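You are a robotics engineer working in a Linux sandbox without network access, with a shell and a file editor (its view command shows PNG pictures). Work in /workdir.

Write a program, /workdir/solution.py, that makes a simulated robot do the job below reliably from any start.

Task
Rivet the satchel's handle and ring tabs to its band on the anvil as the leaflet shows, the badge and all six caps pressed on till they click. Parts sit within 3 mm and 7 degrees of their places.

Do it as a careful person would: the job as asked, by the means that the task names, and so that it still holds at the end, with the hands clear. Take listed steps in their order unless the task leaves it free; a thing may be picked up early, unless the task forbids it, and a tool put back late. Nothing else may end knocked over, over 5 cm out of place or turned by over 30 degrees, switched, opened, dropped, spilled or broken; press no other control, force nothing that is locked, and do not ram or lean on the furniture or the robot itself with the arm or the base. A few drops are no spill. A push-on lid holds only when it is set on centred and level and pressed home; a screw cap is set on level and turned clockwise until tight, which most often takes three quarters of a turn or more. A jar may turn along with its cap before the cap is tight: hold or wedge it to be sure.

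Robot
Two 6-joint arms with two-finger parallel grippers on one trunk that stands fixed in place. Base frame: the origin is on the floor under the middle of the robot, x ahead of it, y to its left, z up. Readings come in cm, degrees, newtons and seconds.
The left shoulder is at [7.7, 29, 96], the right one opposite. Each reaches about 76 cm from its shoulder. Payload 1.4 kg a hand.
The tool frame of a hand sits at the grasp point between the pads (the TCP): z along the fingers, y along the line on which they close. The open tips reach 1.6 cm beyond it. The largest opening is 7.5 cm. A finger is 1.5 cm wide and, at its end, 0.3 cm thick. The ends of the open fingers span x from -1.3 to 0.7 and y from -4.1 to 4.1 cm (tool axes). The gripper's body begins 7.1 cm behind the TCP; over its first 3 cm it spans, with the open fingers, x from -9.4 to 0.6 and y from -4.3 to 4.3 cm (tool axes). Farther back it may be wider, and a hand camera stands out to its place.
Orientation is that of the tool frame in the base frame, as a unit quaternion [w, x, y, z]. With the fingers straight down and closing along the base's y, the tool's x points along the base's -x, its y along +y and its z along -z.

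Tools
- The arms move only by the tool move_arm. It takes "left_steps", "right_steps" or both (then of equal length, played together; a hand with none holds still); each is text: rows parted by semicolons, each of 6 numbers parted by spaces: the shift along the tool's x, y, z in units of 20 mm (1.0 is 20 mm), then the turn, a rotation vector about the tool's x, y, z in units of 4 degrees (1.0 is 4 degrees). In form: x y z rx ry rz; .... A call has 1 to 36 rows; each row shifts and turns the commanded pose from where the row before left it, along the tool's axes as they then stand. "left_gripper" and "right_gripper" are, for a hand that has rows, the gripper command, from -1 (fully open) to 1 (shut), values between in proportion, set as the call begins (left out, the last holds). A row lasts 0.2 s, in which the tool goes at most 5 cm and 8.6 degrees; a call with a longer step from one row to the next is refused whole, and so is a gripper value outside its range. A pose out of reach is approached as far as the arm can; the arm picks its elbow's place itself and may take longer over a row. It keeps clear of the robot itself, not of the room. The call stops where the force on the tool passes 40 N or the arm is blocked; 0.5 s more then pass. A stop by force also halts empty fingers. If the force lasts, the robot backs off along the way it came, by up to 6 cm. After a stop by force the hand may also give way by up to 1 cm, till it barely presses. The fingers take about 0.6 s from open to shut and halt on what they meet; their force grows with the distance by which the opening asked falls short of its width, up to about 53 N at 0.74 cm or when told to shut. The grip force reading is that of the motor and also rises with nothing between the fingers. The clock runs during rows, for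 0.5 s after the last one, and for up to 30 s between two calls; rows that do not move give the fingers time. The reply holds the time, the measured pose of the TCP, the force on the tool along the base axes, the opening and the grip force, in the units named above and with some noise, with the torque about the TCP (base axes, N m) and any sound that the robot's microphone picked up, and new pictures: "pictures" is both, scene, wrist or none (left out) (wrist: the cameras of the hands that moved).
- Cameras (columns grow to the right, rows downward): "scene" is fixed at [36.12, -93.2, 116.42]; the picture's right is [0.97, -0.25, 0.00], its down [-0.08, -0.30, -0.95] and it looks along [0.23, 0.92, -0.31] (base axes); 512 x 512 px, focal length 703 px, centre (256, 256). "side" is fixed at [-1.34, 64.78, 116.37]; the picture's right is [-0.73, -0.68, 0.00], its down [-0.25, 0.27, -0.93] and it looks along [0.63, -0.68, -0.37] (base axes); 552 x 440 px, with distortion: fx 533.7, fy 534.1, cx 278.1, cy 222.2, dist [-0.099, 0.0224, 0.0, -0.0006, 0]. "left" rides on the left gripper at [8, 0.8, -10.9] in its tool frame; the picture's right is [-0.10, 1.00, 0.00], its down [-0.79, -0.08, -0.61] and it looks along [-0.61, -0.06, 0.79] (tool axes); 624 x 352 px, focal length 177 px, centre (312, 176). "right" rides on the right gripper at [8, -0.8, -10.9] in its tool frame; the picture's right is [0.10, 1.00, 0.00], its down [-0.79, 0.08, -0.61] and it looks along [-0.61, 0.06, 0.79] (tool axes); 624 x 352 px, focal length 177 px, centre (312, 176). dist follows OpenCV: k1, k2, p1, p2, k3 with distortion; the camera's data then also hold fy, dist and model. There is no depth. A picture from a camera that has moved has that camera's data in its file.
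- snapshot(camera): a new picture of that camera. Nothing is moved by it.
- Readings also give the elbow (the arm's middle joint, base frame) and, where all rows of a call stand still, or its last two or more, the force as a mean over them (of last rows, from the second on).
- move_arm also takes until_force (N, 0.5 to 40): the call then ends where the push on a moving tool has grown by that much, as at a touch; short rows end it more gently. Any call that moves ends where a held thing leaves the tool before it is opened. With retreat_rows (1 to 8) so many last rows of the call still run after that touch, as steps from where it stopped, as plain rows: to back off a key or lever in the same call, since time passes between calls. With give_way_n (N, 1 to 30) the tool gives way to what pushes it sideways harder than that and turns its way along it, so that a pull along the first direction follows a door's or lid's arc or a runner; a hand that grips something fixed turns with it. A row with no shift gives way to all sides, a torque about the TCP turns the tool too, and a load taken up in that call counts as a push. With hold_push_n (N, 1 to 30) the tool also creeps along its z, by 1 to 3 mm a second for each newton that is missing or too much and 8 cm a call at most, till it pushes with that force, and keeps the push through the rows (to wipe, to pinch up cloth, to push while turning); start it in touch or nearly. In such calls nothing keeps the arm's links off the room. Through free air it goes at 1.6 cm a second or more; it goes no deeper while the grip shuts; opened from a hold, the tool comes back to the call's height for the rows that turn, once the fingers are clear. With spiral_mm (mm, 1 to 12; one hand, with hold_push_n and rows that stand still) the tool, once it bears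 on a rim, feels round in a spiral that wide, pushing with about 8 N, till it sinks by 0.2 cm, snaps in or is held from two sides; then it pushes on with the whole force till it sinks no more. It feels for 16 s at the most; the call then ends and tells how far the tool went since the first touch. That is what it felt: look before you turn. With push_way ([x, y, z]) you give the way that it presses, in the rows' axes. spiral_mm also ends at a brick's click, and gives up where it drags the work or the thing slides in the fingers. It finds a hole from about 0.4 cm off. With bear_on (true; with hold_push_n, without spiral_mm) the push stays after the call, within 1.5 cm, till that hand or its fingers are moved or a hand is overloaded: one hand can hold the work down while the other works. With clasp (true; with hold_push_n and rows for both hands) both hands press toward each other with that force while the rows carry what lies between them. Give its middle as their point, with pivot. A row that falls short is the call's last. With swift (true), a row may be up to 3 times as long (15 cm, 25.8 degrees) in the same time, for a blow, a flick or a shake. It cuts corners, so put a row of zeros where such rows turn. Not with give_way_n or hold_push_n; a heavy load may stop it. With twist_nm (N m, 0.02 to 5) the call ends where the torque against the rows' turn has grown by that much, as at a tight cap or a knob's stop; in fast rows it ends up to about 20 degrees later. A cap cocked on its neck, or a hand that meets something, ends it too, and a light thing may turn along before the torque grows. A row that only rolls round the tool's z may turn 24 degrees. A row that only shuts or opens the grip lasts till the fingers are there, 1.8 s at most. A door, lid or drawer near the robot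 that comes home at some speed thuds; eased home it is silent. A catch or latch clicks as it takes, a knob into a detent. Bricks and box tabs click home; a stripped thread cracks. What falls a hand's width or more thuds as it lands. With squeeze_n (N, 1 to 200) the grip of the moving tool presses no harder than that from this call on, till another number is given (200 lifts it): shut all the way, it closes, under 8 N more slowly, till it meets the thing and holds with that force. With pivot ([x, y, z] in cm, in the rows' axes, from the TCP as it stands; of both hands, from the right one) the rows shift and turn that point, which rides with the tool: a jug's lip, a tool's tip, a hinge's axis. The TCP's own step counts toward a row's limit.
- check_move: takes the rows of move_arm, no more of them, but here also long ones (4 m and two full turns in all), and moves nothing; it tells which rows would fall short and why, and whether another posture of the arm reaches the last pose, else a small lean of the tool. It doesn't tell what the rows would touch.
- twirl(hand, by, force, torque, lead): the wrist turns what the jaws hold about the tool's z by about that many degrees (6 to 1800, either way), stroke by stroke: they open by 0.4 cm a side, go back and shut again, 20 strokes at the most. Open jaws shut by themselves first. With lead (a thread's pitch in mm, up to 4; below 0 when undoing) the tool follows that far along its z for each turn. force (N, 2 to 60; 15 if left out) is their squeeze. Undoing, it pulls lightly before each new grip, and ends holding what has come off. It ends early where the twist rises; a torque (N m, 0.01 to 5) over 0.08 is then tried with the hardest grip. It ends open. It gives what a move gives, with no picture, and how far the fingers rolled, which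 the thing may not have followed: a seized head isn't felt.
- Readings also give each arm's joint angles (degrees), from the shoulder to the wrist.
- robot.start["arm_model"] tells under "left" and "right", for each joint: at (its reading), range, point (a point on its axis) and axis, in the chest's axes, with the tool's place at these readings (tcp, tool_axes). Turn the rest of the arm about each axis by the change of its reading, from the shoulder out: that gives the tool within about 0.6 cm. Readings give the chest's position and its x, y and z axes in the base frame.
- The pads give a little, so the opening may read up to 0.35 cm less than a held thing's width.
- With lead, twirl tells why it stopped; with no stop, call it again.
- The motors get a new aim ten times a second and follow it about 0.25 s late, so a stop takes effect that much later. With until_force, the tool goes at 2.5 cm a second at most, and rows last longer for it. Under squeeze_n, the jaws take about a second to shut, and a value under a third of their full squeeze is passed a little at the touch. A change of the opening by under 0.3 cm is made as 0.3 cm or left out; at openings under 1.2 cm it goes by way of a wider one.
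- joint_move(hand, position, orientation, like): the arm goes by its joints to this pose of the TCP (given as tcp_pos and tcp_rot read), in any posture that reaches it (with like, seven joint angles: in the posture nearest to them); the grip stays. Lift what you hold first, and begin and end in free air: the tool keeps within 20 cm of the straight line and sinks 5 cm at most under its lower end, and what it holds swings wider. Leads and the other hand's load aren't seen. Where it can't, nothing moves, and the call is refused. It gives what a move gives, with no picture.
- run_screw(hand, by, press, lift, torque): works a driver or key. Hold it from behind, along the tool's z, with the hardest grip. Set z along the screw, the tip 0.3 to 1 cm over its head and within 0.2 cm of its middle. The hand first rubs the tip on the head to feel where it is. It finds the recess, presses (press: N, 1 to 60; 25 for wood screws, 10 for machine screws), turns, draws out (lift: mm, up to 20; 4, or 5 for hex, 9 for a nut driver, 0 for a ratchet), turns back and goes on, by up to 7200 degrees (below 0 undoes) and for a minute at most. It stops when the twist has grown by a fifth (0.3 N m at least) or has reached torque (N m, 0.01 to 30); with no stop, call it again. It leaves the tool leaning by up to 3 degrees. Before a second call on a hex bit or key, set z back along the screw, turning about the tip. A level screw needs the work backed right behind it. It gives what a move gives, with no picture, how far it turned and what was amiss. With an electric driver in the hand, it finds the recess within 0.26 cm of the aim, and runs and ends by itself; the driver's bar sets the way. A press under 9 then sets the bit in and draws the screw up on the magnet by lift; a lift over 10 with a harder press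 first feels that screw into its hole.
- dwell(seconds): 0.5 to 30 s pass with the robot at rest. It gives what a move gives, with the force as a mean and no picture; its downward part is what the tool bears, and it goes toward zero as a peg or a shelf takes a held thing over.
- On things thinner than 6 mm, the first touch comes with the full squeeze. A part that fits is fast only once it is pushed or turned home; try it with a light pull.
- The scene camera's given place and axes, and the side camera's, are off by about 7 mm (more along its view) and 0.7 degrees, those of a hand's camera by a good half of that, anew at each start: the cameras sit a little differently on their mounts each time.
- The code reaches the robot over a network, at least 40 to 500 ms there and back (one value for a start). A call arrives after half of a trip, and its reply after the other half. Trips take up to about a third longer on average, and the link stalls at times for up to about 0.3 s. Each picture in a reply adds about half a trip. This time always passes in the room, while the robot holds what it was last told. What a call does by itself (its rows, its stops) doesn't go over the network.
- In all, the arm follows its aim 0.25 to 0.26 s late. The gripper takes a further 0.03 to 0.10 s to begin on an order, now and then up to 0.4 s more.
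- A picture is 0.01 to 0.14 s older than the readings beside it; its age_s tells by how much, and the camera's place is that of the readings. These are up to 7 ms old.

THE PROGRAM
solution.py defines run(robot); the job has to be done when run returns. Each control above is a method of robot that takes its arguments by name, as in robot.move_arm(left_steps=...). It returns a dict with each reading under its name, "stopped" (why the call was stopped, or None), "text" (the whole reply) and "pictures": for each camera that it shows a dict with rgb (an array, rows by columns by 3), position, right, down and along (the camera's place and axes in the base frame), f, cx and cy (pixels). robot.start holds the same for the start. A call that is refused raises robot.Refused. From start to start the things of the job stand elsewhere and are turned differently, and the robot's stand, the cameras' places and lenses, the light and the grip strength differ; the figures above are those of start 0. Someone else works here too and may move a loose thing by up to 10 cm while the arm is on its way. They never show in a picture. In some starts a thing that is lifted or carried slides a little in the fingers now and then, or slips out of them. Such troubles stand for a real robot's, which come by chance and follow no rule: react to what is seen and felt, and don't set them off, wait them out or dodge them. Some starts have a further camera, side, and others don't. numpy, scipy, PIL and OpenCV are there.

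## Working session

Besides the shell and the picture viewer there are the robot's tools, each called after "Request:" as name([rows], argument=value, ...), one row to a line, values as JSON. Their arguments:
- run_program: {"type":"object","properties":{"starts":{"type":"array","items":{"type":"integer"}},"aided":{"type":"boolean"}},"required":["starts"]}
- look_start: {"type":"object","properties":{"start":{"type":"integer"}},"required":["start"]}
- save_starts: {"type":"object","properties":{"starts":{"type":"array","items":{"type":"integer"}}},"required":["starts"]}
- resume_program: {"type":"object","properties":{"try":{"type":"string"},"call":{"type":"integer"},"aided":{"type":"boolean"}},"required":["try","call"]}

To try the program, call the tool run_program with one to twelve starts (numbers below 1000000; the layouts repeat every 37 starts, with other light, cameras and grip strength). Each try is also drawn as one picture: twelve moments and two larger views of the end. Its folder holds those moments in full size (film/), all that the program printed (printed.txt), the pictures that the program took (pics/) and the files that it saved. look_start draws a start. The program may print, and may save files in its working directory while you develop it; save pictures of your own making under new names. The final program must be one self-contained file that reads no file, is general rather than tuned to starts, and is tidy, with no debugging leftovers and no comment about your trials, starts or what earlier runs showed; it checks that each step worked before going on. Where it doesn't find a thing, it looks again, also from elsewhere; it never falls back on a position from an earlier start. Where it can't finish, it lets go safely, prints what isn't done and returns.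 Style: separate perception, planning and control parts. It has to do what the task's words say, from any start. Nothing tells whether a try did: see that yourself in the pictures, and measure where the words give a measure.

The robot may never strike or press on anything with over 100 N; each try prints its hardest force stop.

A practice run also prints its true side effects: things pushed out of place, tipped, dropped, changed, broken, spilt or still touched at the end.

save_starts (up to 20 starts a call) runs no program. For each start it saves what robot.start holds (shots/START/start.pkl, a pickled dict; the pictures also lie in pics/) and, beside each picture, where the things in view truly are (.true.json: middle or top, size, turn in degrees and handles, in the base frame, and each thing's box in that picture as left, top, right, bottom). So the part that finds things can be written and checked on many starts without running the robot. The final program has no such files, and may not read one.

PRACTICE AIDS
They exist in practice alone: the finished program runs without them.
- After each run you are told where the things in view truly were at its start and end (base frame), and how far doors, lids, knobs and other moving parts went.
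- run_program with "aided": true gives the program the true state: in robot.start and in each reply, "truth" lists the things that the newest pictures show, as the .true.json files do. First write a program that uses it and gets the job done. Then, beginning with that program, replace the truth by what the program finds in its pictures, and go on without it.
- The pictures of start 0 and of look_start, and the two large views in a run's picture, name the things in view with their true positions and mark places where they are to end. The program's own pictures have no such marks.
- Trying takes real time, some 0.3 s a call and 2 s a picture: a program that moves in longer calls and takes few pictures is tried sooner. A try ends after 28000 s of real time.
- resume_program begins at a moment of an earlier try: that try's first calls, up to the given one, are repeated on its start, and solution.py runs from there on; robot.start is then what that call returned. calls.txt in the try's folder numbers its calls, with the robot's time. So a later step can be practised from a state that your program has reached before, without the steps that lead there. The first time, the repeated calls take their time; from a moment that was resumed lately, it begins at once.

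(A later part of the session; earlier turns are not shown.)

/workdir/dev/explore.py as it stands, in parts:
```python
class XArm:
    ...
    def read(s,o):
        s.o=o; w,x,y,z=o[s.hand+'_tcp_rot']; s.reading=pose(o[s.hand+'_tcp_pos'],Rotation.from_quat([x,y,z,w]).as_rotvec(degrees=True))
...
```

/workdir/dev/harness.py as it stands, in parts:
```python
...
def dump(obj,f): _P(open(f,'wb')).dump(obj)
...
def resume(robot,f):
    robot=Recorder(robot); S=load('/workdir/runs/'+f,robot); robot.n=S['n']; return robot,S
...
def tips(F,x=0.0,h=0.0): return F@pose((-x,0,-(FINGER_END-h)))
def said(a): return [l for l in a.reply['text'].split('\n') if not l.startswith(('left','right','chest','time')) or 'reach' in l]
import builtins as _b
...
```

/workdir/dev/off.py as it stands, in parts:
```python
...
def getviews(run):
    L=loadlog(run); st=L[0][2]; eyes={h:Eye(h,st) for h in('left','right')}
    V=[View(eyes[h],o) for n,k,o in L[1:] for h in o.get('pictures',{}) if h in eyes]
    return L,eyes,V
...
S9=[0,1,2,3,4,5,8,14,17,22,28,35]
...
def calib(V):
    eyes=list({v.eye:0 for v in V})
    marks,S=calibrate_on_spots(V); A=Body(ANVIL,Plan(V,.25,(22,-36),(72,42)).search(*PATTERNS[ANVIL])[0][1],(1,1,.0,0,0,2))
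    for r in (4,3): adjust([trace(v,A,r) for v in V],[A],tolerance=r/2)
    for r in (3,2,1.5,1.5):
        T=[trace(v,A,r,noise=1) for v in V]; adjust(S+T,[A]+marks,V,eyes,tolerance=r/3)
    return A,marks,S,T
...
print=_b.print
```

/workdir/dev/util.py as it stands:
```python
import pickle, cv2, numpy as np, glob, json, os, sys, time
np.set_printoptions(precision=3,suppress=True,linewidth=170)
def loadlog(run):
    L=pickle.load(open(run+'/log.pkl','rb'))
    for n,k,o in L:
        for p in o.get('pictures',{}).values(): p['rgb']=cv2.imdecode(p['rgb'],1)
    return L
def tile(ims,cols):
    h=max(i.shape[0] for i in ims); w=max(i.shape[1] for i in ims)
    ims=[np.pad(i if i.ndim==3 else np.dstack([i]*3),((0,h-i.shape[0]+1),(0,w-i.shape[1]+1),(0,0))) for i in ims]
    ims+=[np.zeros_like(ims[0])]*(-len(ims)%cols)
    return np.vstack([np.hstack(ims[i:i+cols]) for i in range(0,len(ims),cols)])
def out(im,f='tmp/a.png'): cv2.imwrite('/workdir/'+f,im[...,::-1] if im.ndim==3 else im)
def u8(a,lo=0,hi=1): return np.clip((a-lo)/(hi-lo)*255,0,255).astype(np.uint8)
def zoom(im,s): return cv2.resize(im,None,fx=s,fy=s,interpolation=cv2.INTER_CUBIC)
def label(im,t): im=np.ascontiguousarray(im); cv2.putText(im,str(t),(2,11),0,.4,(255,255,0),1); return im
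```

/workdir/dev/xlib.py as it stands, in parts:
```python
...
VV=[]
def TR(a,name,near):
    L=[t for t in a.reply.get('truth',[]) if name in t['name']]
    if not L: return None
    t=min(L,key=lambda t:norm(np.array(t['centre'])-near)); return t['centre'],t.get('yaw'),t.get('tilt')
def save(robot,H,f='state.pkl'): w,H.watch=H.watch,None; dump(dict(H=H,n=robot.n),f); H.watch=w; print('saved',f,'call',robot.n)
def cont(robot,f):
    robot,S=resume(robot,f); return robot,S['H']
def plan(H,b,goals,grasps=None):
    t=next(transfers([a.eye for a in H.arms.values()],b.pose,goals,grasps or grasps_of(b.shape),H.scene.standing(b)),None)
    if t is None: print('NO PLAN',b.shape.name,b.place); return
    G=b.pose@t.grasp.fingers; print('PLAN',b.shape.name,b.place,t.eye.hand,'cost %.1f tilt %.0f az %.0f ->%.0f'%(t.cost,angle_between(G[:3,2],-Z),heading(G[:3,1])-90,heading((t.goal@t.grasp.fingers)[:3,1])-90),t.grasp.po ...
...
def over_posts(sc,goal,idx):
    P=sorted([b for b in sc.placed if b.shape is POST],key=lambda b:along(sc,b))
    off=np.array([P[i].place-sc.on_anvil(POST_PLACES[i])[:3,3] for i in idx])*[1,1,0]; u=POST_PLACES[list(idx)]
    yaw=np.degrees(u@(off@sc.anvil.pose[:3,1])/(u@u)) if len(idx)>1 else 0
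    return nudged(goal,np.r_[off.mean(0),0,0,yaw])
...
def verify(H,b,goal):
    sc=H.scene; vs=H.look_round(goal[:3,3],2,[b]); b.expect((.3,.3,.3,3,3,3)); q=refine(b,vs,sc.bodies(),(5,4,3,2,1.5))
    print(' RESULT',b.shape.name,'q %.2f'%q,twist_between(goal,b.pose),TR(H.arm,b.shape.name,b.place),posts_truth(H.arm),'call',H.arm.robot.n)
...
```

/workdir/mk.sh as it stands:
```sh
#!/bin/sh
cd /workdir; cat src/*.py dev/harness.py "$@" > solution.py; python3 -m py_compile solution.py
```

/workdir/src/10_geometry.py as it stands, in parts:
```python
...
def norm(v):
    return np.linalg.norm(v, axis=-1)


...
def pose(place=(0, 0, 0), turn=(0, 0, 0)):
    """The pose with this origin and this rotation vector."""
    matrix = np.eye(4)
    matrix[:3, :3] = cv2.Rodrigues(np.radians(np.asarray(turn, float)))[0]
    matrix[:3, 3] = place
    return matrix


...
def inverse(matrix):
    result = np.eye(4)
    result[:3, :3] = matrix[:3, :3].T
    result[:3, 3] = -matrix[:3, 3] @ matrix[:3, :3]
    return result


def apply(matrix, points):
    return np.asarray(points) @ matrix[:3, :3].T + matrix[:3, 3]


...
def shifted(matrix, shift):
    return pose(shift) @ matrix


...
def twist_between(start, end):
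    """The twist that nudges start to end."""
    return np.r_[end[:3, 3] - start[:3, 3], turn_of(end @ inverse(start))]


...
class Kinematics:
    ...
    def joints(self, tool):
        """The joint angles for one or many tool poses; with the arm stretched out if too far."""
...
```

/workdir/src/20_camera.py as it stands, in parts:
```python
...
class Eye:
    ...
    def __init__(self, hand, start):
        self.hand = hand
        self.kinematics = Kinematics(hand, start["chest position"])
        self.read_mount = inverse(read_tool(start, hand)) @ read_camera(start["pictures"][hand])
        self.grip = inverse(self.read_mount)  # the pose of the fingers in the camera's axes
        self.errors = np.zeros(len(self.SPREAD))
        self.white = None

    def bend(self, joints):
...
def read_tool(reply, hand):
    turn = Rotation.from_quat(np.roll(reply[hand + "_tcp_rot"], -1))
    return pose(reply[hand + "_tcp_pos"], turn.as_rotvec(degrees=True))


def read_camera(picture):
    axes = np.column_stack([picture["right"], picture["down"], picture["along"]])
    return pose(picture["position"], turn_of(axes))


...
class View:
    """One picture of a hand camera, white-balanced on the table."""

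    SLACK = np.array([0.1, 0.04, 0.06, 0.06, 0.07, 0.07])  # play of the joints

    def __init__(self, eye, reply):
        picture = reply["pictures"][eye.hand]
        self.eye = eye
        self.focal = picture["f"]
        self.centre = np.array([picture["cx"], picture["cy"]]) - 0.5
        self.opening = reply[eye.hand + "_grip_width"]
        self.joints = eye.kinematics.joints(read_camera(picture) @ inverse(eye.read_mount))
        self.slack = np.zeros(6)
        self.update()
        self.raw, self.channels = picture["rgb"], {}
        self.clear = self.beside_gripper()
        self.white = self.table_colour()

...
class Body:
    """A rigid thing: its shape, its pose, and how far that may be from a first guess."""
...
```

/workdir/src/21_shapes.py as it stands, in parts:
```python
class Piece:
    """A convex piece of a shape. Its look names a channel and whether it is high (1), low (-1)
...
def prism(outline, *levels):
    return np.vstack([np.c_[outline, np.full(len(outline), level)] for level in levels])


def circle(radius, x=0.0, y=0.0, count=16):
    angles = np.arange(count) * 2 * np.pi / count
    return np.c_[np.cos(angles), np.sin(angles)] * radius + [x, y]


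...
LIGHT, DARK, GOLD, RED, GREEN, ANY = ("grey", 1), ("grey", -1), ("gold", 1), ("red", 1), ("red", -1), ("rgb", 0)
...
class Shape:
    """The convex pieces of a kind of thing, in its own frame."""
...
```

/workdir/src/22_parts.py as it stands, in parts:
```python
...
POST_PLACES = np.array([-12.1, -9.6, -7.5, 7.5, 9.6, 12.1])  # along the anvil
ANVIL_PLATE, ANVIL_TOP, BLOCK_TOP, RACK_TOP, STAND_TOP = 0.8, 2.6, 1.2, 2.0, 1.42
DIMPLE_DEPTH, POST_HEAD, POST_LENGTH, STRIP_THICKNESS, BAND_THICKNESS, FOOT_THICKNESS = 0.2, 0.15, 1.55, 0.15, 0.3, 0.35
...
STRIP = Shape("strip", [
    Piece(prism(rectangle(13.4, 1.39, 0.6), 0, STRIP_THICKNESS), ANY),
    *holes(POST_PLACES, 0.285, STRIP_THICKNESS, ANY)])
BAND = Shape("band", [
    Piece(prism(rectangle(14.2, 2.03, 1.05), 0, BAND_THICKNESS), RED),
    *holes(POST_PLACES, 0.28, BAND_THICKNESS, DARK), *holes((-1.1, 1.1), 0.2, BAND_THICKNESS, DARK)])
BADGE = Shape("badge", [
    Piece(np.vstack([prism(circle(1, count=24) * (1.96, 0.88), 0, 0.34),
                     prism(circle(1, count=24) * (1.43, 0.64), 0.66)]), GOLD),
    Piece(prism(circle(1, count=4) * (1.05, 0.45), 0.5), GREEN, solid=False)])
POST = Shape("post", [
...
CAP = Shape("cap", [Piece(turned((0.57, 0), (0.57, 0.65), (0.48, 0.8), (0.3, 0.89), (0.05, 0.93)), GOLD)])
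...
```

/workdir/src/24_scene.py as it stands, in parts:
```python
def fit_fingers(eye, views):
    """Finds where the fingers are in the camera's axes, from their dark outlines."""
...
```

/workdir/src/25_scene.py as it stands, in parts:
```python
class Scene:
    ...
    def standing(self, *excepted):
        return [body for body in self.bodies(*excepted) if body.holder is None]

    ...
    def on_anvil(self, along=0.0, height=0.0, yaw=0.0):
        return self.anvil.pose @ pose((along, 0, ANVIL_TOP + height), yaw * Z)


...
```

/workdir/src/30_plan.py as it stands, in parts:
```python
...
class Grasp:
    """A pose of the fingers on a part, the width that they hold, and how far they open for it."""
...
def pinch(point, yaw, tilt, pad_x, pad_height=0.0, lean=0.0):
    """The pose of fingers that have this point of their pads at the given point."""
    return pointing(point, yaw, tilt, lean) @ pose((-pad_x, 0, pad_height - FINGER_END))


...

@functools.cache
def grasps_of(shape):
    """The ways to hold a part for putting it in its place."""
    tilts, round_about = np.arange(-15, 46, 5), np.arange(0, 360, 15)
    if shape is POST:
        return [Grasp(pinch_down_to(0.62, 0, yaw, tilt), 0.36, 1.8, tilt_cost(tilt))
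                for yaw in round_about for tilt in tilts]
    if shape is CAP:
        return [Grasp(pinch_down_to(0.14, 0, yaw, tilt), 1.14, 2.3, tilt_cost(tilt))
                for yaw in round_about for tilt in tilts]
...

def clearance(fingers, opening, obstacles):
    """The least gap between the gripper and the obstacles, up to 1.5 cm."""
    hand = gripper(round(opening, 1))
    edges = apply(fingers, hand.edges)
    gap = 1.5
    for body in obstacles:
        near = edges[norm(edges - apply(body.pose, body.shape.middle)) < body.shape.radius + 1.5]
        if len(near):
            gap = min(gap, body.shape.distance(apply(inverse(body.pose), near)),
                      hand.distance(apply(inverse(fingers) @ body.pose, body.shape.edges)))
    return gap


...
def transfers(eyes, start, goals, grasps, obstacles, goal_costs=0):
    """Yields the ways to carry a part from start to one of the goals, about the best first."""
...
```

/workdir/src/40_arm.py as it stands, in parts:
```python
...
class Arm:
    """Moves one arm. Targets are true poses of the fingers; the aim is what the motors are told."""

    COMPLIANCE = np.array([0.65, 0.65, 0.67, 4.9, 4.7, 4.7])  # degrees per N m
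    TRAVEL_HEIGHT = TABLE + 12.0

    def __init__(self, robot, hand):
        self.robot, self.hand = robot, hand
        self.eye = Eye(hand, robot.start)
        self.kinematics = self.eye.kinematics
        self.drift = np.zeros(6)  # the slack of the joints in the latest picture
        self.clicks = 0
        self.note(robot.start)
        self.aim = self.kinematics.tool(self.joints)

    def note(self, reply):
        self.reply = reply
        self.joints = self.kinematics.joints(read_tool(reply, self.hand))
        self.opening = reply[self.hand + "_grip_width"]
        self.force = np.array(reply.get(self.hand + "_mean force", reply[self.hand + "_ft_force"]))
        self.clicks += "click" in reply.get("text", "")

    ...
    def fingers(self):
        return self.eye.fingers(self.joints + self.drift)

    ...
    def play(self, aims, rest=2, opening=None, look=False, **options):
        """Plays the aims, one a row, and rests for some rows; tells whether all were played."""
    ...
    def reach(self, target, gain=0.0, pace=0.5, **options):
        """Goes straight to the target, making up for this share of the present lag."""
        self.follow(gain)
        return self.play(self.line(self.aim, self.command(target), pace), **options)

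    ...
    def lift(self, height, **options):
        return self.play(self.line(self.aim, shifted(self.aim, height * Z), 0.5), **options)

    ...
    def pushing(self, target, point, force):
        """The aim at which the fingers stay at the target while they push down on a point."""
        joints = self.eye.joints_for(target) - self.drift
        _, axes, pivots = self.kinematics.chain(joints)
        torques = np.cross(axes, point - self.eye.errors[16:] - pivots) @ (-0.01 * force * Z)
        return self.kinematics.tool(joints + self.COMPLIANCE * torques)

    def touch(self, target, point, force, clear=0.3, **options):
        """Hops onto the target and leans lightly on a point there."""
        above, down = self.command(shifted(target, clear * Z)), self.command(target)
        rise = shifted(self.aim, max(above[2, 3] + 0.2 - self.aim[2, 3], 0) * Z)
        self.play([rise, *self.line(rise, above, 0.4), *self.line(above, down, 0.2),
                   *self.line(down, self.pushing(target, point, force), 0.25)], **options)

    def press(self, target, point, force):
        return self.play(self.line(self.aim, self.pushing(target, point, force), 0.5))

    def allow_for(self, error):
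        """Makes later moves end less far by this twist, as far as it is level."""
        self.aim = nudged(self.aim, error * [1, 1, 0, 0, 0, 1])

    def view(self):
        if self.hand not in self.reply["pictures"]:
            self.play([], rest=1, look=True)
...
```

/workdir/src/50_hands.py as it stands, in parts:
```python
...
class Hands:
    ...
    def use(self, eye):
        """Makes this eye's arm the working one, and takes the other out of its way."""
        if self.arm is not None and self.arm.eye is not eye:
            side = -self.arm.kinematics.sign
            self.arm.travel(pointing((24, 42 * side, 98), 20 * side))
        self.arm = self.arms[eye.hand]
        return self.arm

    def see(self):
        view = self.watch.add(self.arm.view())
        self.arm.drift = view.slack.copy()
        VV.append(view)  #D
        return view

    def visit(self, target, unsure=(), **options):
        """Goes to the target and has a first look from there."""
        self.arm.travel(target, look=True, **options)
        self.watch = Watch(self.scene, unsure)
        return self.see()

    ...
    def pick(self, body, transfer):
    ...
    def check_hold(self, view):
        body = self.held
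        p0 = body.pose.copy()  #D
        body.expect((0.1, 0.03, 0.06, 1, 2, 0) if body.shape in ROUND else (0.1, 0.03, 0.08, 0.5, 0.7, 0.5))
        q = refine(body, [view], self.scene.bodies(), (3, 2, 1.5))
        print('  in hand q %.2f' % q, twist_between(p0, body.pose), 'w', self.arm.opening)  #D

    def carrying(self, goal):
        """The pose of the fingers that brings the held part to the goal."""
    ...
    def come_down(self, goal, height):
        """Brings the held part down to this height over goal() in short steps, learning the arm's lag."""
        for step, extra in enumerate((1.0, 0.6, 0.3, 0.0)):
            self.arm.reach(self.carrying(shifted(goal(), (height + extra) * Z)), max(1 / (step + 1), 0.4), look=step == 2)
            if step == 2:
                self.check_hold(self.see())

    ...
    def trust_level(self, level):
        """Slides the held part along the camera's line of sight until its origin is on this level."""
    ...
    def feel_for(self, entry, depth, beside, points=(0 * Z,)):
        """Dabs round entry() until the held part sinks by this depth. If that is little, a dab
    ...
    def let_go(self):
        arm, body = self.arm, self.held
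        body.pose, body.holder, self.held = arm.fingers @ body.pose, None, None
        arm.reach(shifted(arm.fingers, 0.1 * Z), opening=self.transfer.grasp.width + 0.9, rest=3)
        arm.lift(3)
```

```bash
cd /workdir && python3 - <<'E'
s=open('src/22_parts.py').read()
a=s.index('BADGE = '); b=s.index('POST = ')
s=s[:a]+'''BADGE = Shape("badge", [
    Piece(np.vstack([prism(circle(1, count=24) * (1.98, 0.89), 0, 0.38), prism(circle(1, count=24) * (1.7, 0.7), 0.55)])),
    Piece(prism(circle(1, count=4) * (1.33, 0.525), 0.56), DARK, solid=False)])
'''+s[b:]
s=s.replace("0.8, 2.6, 1.2, 2.0, 1.42","0.8, 2.6, 1.2, 2.0, 1.4")
open('src/22_parts.py','w').write(s)
E
cat > tmp/v.py <<'E'
exec(open('/workdir/dev/off.py').read()); View.SLACK[0]=.2
for k in S9[:8]:
    L,eyes,V=getviews('runs/009_start%d'%k)
    for e in eyes.values(): fit_fingers(e,[v for v in V if v.eye is e])
    calib(V); o=[]
    for h,e in eyes.items():
        vs=[v for v in V if v.eye is e]; d=np.diff([v.joints[0] for v in vs]); s=np.array([v.slack[0] for v in vs[1:]]); ok=abs(d)>1
        c=np.polyfit(np.sign(d[ok]),s[ok],1); o+=[c[0],np.std(s[ok]-np.polyval(c,np.sign(d[ok])))]
    print(k,np.array(o).round(3))
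E
time python3 tmp/v.py
```

```text
0 [-0.03  0.09 -0.07  0.06]
1 [-0.13  0.04 -0.07  0.07]
2 [-0.13  0.02 -0.08  0.03]
3 [-0.08  0.06 -0.07  0.06]
4 [-0.05  0.05 -0.09  0.04]
5 [-0.04  0.09 -0.06  0.07]
8 [-0.09  0.1  -0.07  0.06]
14 [-0.07  0.05 -0.07  0.06]
real	0m30.596s
user	0m50.043s
sys	0m0.196s
```

```bash
cd /workdir && python3 - <<'E'
s=open('src/20_camera.py').read()
s=s.replace('''        self.errors = np.zeros(len(self.SPREAD))
''','''        self.errors = np.zeros(len(self.SPREAD))
        self.lash = np.zeros(6)  # how far the joints trail their motors at present
''').replace('''read_camera(picture) @ inverse(eye.read_mount))
''','''read_camera(picture) @ inverse(eye.read_mount)) + eye.lash
''').replace("SLACK = np.array([0.1, 0.04, 0.06, 0.06, 0.07, 0.07])  # play of the joints","SLACK = np.array([0.07, 0.04, 0.06, 0.06, 0.07, 0.07])  # how far the joints may be from the model")
open('src/20_camera.py','w').write(s)
s=open('src/40_arm.py').read()
s=s.replace('''    TRAVEL_HEIGHT''','''    BACKLASH = np.array([0.11, 0, 0, 0, 0, 0])  # of the joints that no weight holds to one side
    TRAVEL_HEIGHT''',1).replace('''        self.clicks = 0
''','''        self.joints = self.kinematics.joints(read_tool(robot.start, hand))
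        self.snaps = 0
''').replace('''        self.joints = self.kinematics.joints(read_tool(reply, self.hand))
''','''        motors = self.kinematics.joints(read_tool(reply, self.hand))
        self.eye.lash = np.clip(self.joints - motors, -self.BACKLASH, self.BACKLASH)
        self.joints = motors + self.eye.lash
''').replace('''        self.clicks += "click" in reply.get("text", "")''','''        self.snaps += any(line.startswith("heard") and ("snap" in line or "click" in line)
                          for line in reply.get("text", "").splitlines())''')
s=s.replace('''    def press(self, target, point, force):
        return self.play(self.line(self.aim, self.pushing(target, point, force), 0.5))
''','''    def press(self, target, point, force):
        """Pushes down on a point with this force and eases off again; tells whether it snapped."""
        snaps = self.snaps
        forces = np.r_[np.linspace(2, force - 1.5, int(force / 3) + 1), force - 1, force - 0.5, force,
                       np.linspace(force, 0, int(force / 4) + 2)[1:]]
        self.play([self.pushing(target, point, each) for each in forces])
        print('   press', force, self.fingers[:3, 3] - target[:3, 3], self.force, said(self))  #D
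        return self.snaps > snaps
''')
open('src/40_arm.py','w').write(s)
s=open('src/30_plan.py').read()
s=s.replace('''def clearance(''','''@functools.cache
def pushes_on(shape):
    """The ways to set the edge of the shut fingertips on the top of a part."""
    top = shape.corners[:, 2].max() * Z
    return [Grasp(pinch(top, yaw, tilt, 0.62), 0, 0, ((tilt - 12) / 12) ** 2)
            for yaw in range(0, 360, 15) for tilt in range(8, 41, 4)]


def clearance(''')
open('src/30_plan.py','w').write(s)
s=open('src/50_hands.py').read()
s+='''
    def press_home(self, body):
        """Presses on a part with the shut fingertips, harder each time, until it snaps."""
        push = next(transfers([arm.eye for arm in self.arms.values()], body.pose, [body.pose],
                              pushes_on(body.shape), self.scene.standing(body)))
        arm = self.use(push.eye)
        spot = apply(push.goal, body.shape.corners[:, 2].max() * Z) - push.goal[:3, 3]

        def above(height):
            return shifted(push.goal @ push.grasp.fingers, body.place - push.goal[:3, 3] + height * Z)

        self.visit(above(2.5), opening=0, squeeze_n=30)
        for step, height in enumerate((1.6, 1.1, 0.7)):
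            arm.reach(above(height), 1 / (step + 1), look=step == 1)
            if step == 1:
                self.see()
        for _ in range(5):
            arm.touch(above(0), body.place + spot, 2.2)
            error = twist_between(above(0), arm.fingers)
            print('   on top', error[:3], arm.force)  #D
            if norm(error[:2]) < 0.15:
                break
            arm.allow_for(0.4 * error)
        target = shifted(above(0), error[:3])
        snapped = any(arm.press(target, body.place + spot, force) for force in FORCES)
        arm.lift(2.5)
        return snapped
'''
open('src/50_hands.py','w').write(s)
s=open('dev/xlib.py').read()
s=s.replace("robot,S=resume(robot,f); return","robot,S=resume(robot,f)\n    for a in S['H'].arms.values():\n        if not hasattr(a,'snaps'): a.snaps=0; a.eye.lash=np.zeros(6)\n    return")
open('dev/xlib.py','w').write(s)
s=open('dev/harness.py').read()
s=s.replace("if not l.startswith(('left','right','chest','time'))","if not l.startswith(('left','right','chest','time','stops so'))")
open('dev/harness.py','w').write(s)
E
cat > dev/x4.py <<'E'
FORCES=(10,15,20,25,29,33,37,41,45,50,55)
def run(robot):
    robot,H=cont(robot,'026_start4/state.pkl'); sc=H.scene; H.held=None
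    st=[b for b in sc.placed if b.shape is STRIP][0]; sc.placed.remove(st); sc.fixtures.append(Body(STRIP,pose((52.35,-6.6,74),91*Z)))
    try:
        band=[b for b in sc.placed if b.shape is BAND][0]; band.pose[2,3]-=.15; verify(H,band,band.pose.copy())
        b=[b for b in sc.loose if b.shape is BADGE][0]
        t=plan(H,b,[sc.on_anvil(0,.7,y) for y in (0,180)]); H.pick(b,t); H.check_hold(H.visit(H.carrying(shifted(t.goal,3*Z))))
        flip=pose((0,0,.3),(180*(band.pose[:3,0]@t.goal[:3,0]<0))*Z); goal=lambda:band.pose@flip
        H.come_down(lambda:shifted(goal(),.3*Z+.4*X),.4); H.touch(shifted(goal(),.3*Z+.4*X),look=True); H.check_hold(H.see()); H.trust_level(goal()[2,3]+.3)
        print(goal()[:3,3],(H.arm.fingers@b.pose)[:3,3],TR(H.arm,'badge',goal()[:3,3]),TR(H.arm,'band',goal()[:3,3]))
        for k in range(20):
            e=H.touch(shifted(goal(),.3*Z+.025*k**.5*np.array([np.cos(2.4*k),np.sin(2.4*k),0])),np.outer([-1.1,1.1],X),.1,look=True); p=(H.arm.fingers@b.pose)[:3,3]-goal()[:3,3]; H.see()
            print(p,(H.arm.fingers@b.pose)[:3,3]-goal()[:3,3],TR(H.arm,'badge',goal()[:3,3]),TR(H.arm,'band',goal()[:3,3])[0])
            if e[:,2].max()<-.08: break
        H.let_go(); sc.loose.remove(b); sc.placed.append(b); verify(H,b,goal()); print(H.press_home(b)); verify(H,b,goal())
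        i=5; g=sc.on_anvil(POST_PLACES[i],.8); b=min([b for b in sc.loose if b.shape is CAP],key=lambda b:norm(b.place-g[:3,3]))
        t=plan(H,b,[sc.on_anvil(POST_PLACES[i],.8,y) for y in range(0,360,15)]); H.pick(b,t); H.check_hold(H.visit(H.carrying(shifted(t.goal,3*Z))))
        goal=lambda:over_posts(sc,t.goal,[i]); H.feel_for(lambda:shifted(goal(),.6*Z),.17,.4*X)
        H.let_go(); sc.loose.remove(b); sc.placed.append(b); verify(H,b,goal()); print(H.press_home(b)); verify(H,b,goal()); print(H.press_home(b)); verify(H,b,goal())
    finally: dump(VV,'views.pkl'); save(robot,H)
E
./mk.sh dev/xlib.py dev/x4.py
```

```text
(no output)
```

Request:
resume_program(try="026_start4", call=318, aided=true)

```text
start 4: the program ran to its end; ended at 1245 s after 120 calls; force stops 2, the hardest at 40 N; side effects: none; picture: runs/032_start4/film.png
truly, at the start (base frame, cm): stiffening strip middle [47.9, 24.6, 76.1], turned -12.0 degrees; leather band middle [46.5, 18.0, 76.2], turned -12.0 degrees; rivet post middle [32.1, -9.2, 74.8], turned 42.0 degrees; rivet post middle [53.7, -29.2, 74.8], turned 164.0 degrees; rivet post middle [58.3, -28.6, 74.8], turned 136.0 degrees; rivet post middle [43.7, -26.7, 76.0], turned 90.0 degrees; rivet post middle [28.6, -22.9, 74.8], turned -14.0 degrees; rivet post middle [50.6, -26.6, 74.8], turned 11.0 degrees; leather handle middle [60.0, -12.8, 76.7], turned 90.0 degrees; ring tab middle [30.5, -31.5, 75.5], turned 86.0 degrees; ring tab middle [36.1, 8.5, 75.5], turned -14.0 degrees; rivet cap middle [40.2, -21.5, 74.5], turned -1.0 degrees; rivet cap middle [54.4, -13.8, 74.5], turned -117.0 degrees; rivet cap middle [34.0, -14.3, 74.5], turned 100.0 degrees; rivet cap middle [52.9, -23.0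, 74.5], turned -72.0 degrees; rivet cap middle [37.5, -17.2, 74.5], turned 142.0 degrees
truly, at the end (base frame, cm): stiffening strip middle [52.4, -6.6, 74.1], turned -89.0 degrees; leather band middle [42.4, -6.3, 76.1], turned -114.0 degrees; rivet post middle [46.0, 4.2, 75.2], turned 174.0 degrees; rivet post middle [49.2, -12.6, 75.6], turned 174.0 degrees; rivet post middle [52.0, -11.9, 74.5], turned 45.0 degrees; rivet post middle [51.1, 1.7, 74.8], turned 46.0 degrees; rivet post middle [47.9, -16.2, 77.0], turned -28.0 degrees; rivet post middle [39.8, 4.3, 74.4], turned -116.0 degrees; leather handle middle [60.0, -12.8, 76.7], turned 90.0 degrees; ring tab middle [30.5, -31.5, 75.5], turned 86.0 degrees; ring tab middle [36.1, 8.5, 75.5], turned -14.0 degrees; rivet cap middle [40.2, -21.5, 74.5], turned -1.0 degrees; rivet cap middle [55.8, -13.9, 74.5], turned -111.0 degrees; rivet cap middle [34.0, -14.3, 74.5], turned 100.0 degrees; rivet cap middle [52.9, -23.0, 74.5], turned -72.0 degrees; rivet cap middle [34.3, 7.4, 74.6], turned 130.0 degrees
```

```bash
cd /workdir && cat runs/032_start4/dev.txt | tr -s ' '| sed 's/\[(\[47.*call/call/' | cut -c1-260
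```

```text
 RESULT band q 0.94 [-0.06 0.13 0.03 0.03 -0.16 0.14] ([47.4, -6.1, 76.8], -90.0, 0) call 320
PLAN badge [ 39.8 -10.73 75.38] right cost 0.8 tilt 15 az -264 ->-270 [0.34 0. 0.2 ]
 at grasp q 1.00 1.00 [ 0.02 -0.04 -0. 0. 0. 1.38] err [-0.1 -0.04 -0.1 -0.21 0.43 -0.18]
 shut w 1.68 vs plan [-0.12 -0. -0.1 0.37 -0.19 0.01] []
 in hand q 1.00 [-0.06 0. -0.02 -0.01 -0.02 -0.03] w 1.68
 in hand q 1.00 [-0.01 -0. 0. -0.02 -0. -0.04] w 1.68
 in hand q 1.00 [-0. 0. 0. -0.02 -0. -0.04] w 1.68
 touch [-0.18 -0.07 -0.15] [0.28 0.38 3.82] []
 in hand q 1.00 [-0. 0. 0. -0.01 -0.04 -0.02] w 1.68
 ray shift [ 0.01 -0.13 0.12]
[47.38 -6.16 76.96] [47.63 -6.38 77.26] ([47.7, -6.3, 77.4], -90.0, 0) ([47.4, -6.1, 76.7], -90.0, 0)
 touch [ 0.02 -0.3 0.03 0.03 -0.3 0.03] [-0.88 -0.3 2.39] []
[ 0.03 -0.3 0.33] [ 0.07 -0.29 0.34] ([47.5, -6.4, 77.4], -90.0, 0) [47.4, -6.1, 76.7]
 touch [ 0.09 -0.15 0.03 0.1 -0.15 0.03] [-0.77 -0.75 1.59] []
[ 0.08 -0.13 0.33] [ 0.09 -0.14 0.32] ([47.5, -6.3, 77.4], -90.0, 0) [47.4, -6.1, 76.7]
 touch [ 0.16 -0.05 0.01 0.17 -0.05 0.01] [0.98 0.21 3.45] []
[ 0.17 -0.09 0.31] [ 0.15 -0.06 0.32] ([47.6, -6.2, 77.4], -90.0, 0) [47.4, -6.1, 76.7]
 touch [-0.01 -0.05 -0.02 -0. -0.05 -0.03] [-1.78 -0.82 1.69] []
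[ 0.02 -0.02 0.28] [-0. 0.01 0.26] ([47.4, -6.1, 77.3], -90.0, 0) [47.4, -6.2, 76.8]
 touch [-0.01 0. -0.04 -0.01 0. -0.04] [1.15 0.57 2.52] []
[-0.06 -0.01 0.26] [-0.06 0.04 0.25] ([47.4, -6.1, 77.3], -90.0, 0) [47.4, -6.2, 76.8]
 touch [-0.03 0.04 -0.05 -0.03 0.04 -0.06] [1.11 1.03 2.33] []
[0.02 0.01 0.25] [ 0.01 -0.04 0.24] ([47.5, -6.2, 77.3], -90.0, 0) [47.5, -6.2, 76.8]
 touch [-0.05 -0.06 -0.03 -0.04 -0.06 -0.04] [-1.31 -0.57 2.35] []
[-0.06 -0.01 0.26] [-0.03 0.04 0.26] ([47.4, -6.1, 77.3], -90.0, 0) [47.4, -6.1, 76.8]
 touch [ 0.01 0.05 -0.04 0.02 0.05 -0.04] [-1.13 -0.24 1.61] []
[-0.02 -0.01 0.26] [-0.02 0.01 0.27] ([47.4, -6.2, 77.3], -90.0, 0) [47.4, -6.2, 76.8]
 touch [ 0.02 0.04 -0.03 0.02 0.04 -0.03] [0.14 0.17 1.2 ] []
[0.08 0.06 0.27] [0.06 0.03 0.27] ([47.5, -6.1, 77.3], -90.0, 0) [47.5, -6.1, 76.8]
 touch [-0.03 -0.06 -0.03 -0.02 -0.06 -0.04] [-0.02 0. 1.94] []
[-0.09 -0.03 0.27] [-0.09 -0.04 0.27] ([47.3, -6.2, 77.3], -90.0, 0) [47.4, -6.2, 76.8]
 touch [ 0.04 0.11 -0.02 0.04 0.11 -0.03] [-0.13 0.09 2.7 ] []
[0.07 0.04 0.28] [0.08 0.03 0.24] ([47.5, -6.1, 77.3], -90.0, 0) [47.5, -6.1, 76.8]
 touch [ 0. -0.05 -0.05 0. -0.05 -0.05] [-0.38 -0.25 0.97] []
[0.03 0.03 0.25] [0. 0.04 0.27] ([47.5, -6.1, 77.3], -90.0, 0) [47.5, -6.1, 76.8]
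 touch [ 0.02 0.08 -0.04 0.01 0.08 -0.04] [-0.81 -0.43 1.28] []
[-0.06 0.04 0.26] [-0.02 0.05 0.25] ([47.4, -6.1, 77.3], -90.0, 0) [47.4, -6.1, 76.8]
 touch [-0.07 0.1 -0.06 -0.07 0.1 -0.07] [-1.37 -0.47 1.21] []
[0.02 0.08 0.23] [-0. 0.03 0.22] ([47.4, -6.1, 77.3], -90.0, 0) [47.5, -6.1, 76.8]
 touch [ 0.09 -0.01 -0.06 0.08 -0.01 -0.05] [0.19 0.38 1.87] []
[0.03 0.07 0.24] [0.05 0.08 0.25] ([47.5, -6.1, 77.3], -90.0, 0) [47.5, -6.1, 76.8]
 touch [-0.08 0.07 -0.06 -0.07 0.07 -0.07] [0.47 0.27 1.78] []
[-0.09 -0.03 0.23] [-0.08 -0.04 0.24] ([47.4, -6.2, 77.3], -90.0, 0) [47.4, -6.2, 76.8]
 touch [ 0.02 0.01 -0. 0.02 0.01 0. ] [0.54 0.21 2.82] []
[0.09 0.07 0.3 ] [0.08 0.08 0.28] ([47.6, -6.1, 77.4], -90.0, 0) [47.4, -6.2, 76.7]
 touch [ 0.02 -0.04 -0.07 0.02 -0.04 -0.08] [-2.47 -1.13 1.68] []
[-0.08 -0.03 0.22] [-0.08 0. 0.24] ([47.4, -6.2, 77.3], -90.0, 0) [47.4, -6.2, 76.8]
 touch [-0.05 0.12 -0.04 -0.06 0.12 -0.05] [-1.77 -0.5 1.28] []
[0.02 0.04 0.25] [0.03 0.01 0.27] ([47.5, -6.2, 77.3], -90.0, 0) [47.4, -6.2, 76.8]
 touch [ 0.04 -0.03 -0.04 0.04 -0.03 -0.04] [-1.75 -0.96 1.41] []
[0.04 0.08 0.26] [0.04 0.06 0.26] ([47.5, -6.1, 77.3], -90.0, 0) [47.5, -6.1, 76.8]
 RESULT badge q 0.99 [ 0.07 0.12 0.1 0.15 -1.08 -0.01] ([47.5, -6.1, 77.2], -90.0, 0) call 362
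 on top [0.11 0.07 0.06] [1.15 0.53 4.27]
 press 10 [0.05 0.02 0.03] [1.38 0.6 1.29] []
 press 15 [0.06 0.02 0.02] [-0.5 -0.29 0.84] []
 press 20 [0.03 0.01 0.04] [1.15 0.63 1.29] []
 press 25 [0.06 0.02 0.02] [-0.37 -0.41 1.67] []
 press 29 [ 0.01 0.04 -0.06] [-0.11 0.06 0.35] ['heard: snap']
True
 RESULT badge q 1.00 [ 0.19 0.07 0. 0.02 -1.48 -0.26] ([47.5, -6.1, 77.1], -90.0, 0) call 375
PLAN cap [36.93 -2.81 74. ] left cost 0.2 tilt 15 az -90 ->-15 [-0. -0.34 0.32]
 at grasp q 1.00 1.00 [-0.15 0.16 -0.01 -0. 0. 0. ] err [-0.06 0.04 -0.01 0.08 -0.17 -0.18]
 shut w 1.11 vs plan [-0.02 -0. -0.01 -0.09 -0.13 -0.12] []
 in hand q 1.00 [-0.03 -0. 0.01 -0.04 0.34 -0. ] w 1.11
 in hand q 1.00 [-0.03 0.01 0.01 0.04 0.32 0. ] w 1.11
 in hand q 1.00 [ 0.04 0. 0. 0.04 -0.1 0. ] w 1.11
 touch [ 0.02 0.13 -0.12] [-1.03 0.33 2.53] []
 in hand q 0.92 [ 0.01 0. -0. 0.05 0.02 0. ] w 1.11
 ray shift [-0.1 0.03 0.1 ]
 touch [ 0.19 0.28 -0.05] [-1.19 0.82 3.37] []
 touch [ 0.17 0.23 -0.02] [-1.02 0.91 2.52] []
 touch [ 0.23 0.22 -0.02] [-0.63 0.06 2.44] []
 touch [ 0.18 0.07 -0.04] [ 0.06 -0.09 2.4 ] []
 touch [ 0.05 0.15 -0.38] [-0.82 0.22 2.64] []
 RESULT cap q 0.96 [ 0.02 0.17 0.19 -0.38 0.86 0.59] ([47.6, 6.1, 78.1], 108.0, 0) call 398
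 on top [ 0.05 -0.21 0.07] [-0.92 1.08 2.66]
 on top [-0.1 -0.08 0.07] [ 1.07 -0.69 3.56]
 press 10 [ 0.02 -0.05 0.04] [ 0.37 -0.05 1.68] []
 press 15 [-0.02 -0.06 0.05] [-0.69 0.14 1.69] []
 press 20 [-0.29 0.07 -0.19] [ 0.83 -0.51 2.27] []
 press 25 [-0.22 -0.01 -0.13] [ 0.87 -0.59 0.73] []
 press 29 [-0.38 -0.07 -0.09] [-0.78 0.5 -0.56] []
 press 33 [-0.4 -0.06 -0.14] [-0.78 0.95 0.74] []
 press 37 [-0.22 -0.2 0.09] [-0.44 0.3 0.09] []
 press 41 [-0.03 0.02 -0.1 ] [ 0.4 -0.4 0.6] ['stopped in row 16 (left hand): the arm was blocked (hand on something outside); the commanded pose is now the measured one']
 press 45 [-0.2 -0.09 -0.17] [ 0.7 -0.5 2.3] ['stopped in row 15 (left hand): the arm was blocked (hand on something outside); the commanded pose is now the measured one']
 press 50 [-0.29 0.21 -0.15] [0. 0.2 0. ] ['stopped in row 15 (left hand): the arm was blocked (hand on something outside); the commanded pose is now the measured one']
 press 55 [-0.39 0.06 -0.17] [0.1 0.3 0. ] ['stopped in row 15 (left hand): the arm was blocked (hand on something outside); the commanded pose is now the measured one']
False
 RESULT cap q 0.89 [-0.07 0.05 0.03 -5.74 -6.29 1.19] ([47.4, 6.1, 78.0], 110.0, 22) call 418
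 on top [ 0.23 -0.1 0.16] [0.02 0.32 4.18]
 on top [ 0.08 -0.08 0.11] [-1.05 0.46 3.54]
 press 10 [ 0.01 -0.08 0.06] [ 0.49 -0.35 1.45] []
 press 15 [ 0.04 -0.14 0.07] [ 0.64 -0.45 1.32] []
 press 20 [ 0.11 -0.11 0.1 ] [-1.27 1.08 0.58] []
 press 25 [ 0.15 -0.2 0.12] [-1.44 1.13 0.48] []
 press 29 [ 0.42 -0.6 0.2 ] [ 0.8 -0.4 -1.2] ['stopped in row 20 (left hand): the force on the tool passed its limit at 40 N (the readings are from after the stop); the commanded pose is now the measured one']
 press 33 [-0.12 -0.02 0.06] [ 0.5 -0.43 0.63] []
 press 37 [-0.15 -0.16 0.07] [-0.4 -0.5 0.9] ['stopped in row 17 (left hand): the arm was blocked (hand on something outside); the commanded pose is now the measured one']
 press 41 [-0.36 -0.15 -0.03] [-0.3 0.2 1.4] ['stopped in row 15 (left hand): the arm was blocked (hand on something outside); the commanded pose is now the measured one']
 press 45 [-3.18 1.55 -3.52] [ 0.6 -1. -0.1] ['stopped in row 10 (left hand): the force on the tool passed its limit at 40 N (the readings are from after the stop); the commanded pose is now the measured one']
 press 50 [-2.91 1.66 -3.56] [-0.1 -0.3 1.5] ['stopped in row 19 (left hand): the arm was blocked (hand on something outside); the commanded pose is now the measured one']
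 press 55 [-2.63 1.62 -3.57] [0.8 0.8 4.6] ['stopped in row 19 (left hand): the arm was blocked (hand on something outside); the commanded pose is now the measured one']
False
 RESULT cap q 0.18 [ 0.13 -0.06 0.43 -6.11 -5.8 1.36] ([34.3, 7.4, 74.6], 130.0, 90) [([46.0, 4.2, 75.2], 105), ([52.0, -11.9, 74.5], 105), ([51.1, 1.7, 74.8], 134), ([39.8, 4.3, 74.4], 105)] call 438
saved state.pkl call 438
```

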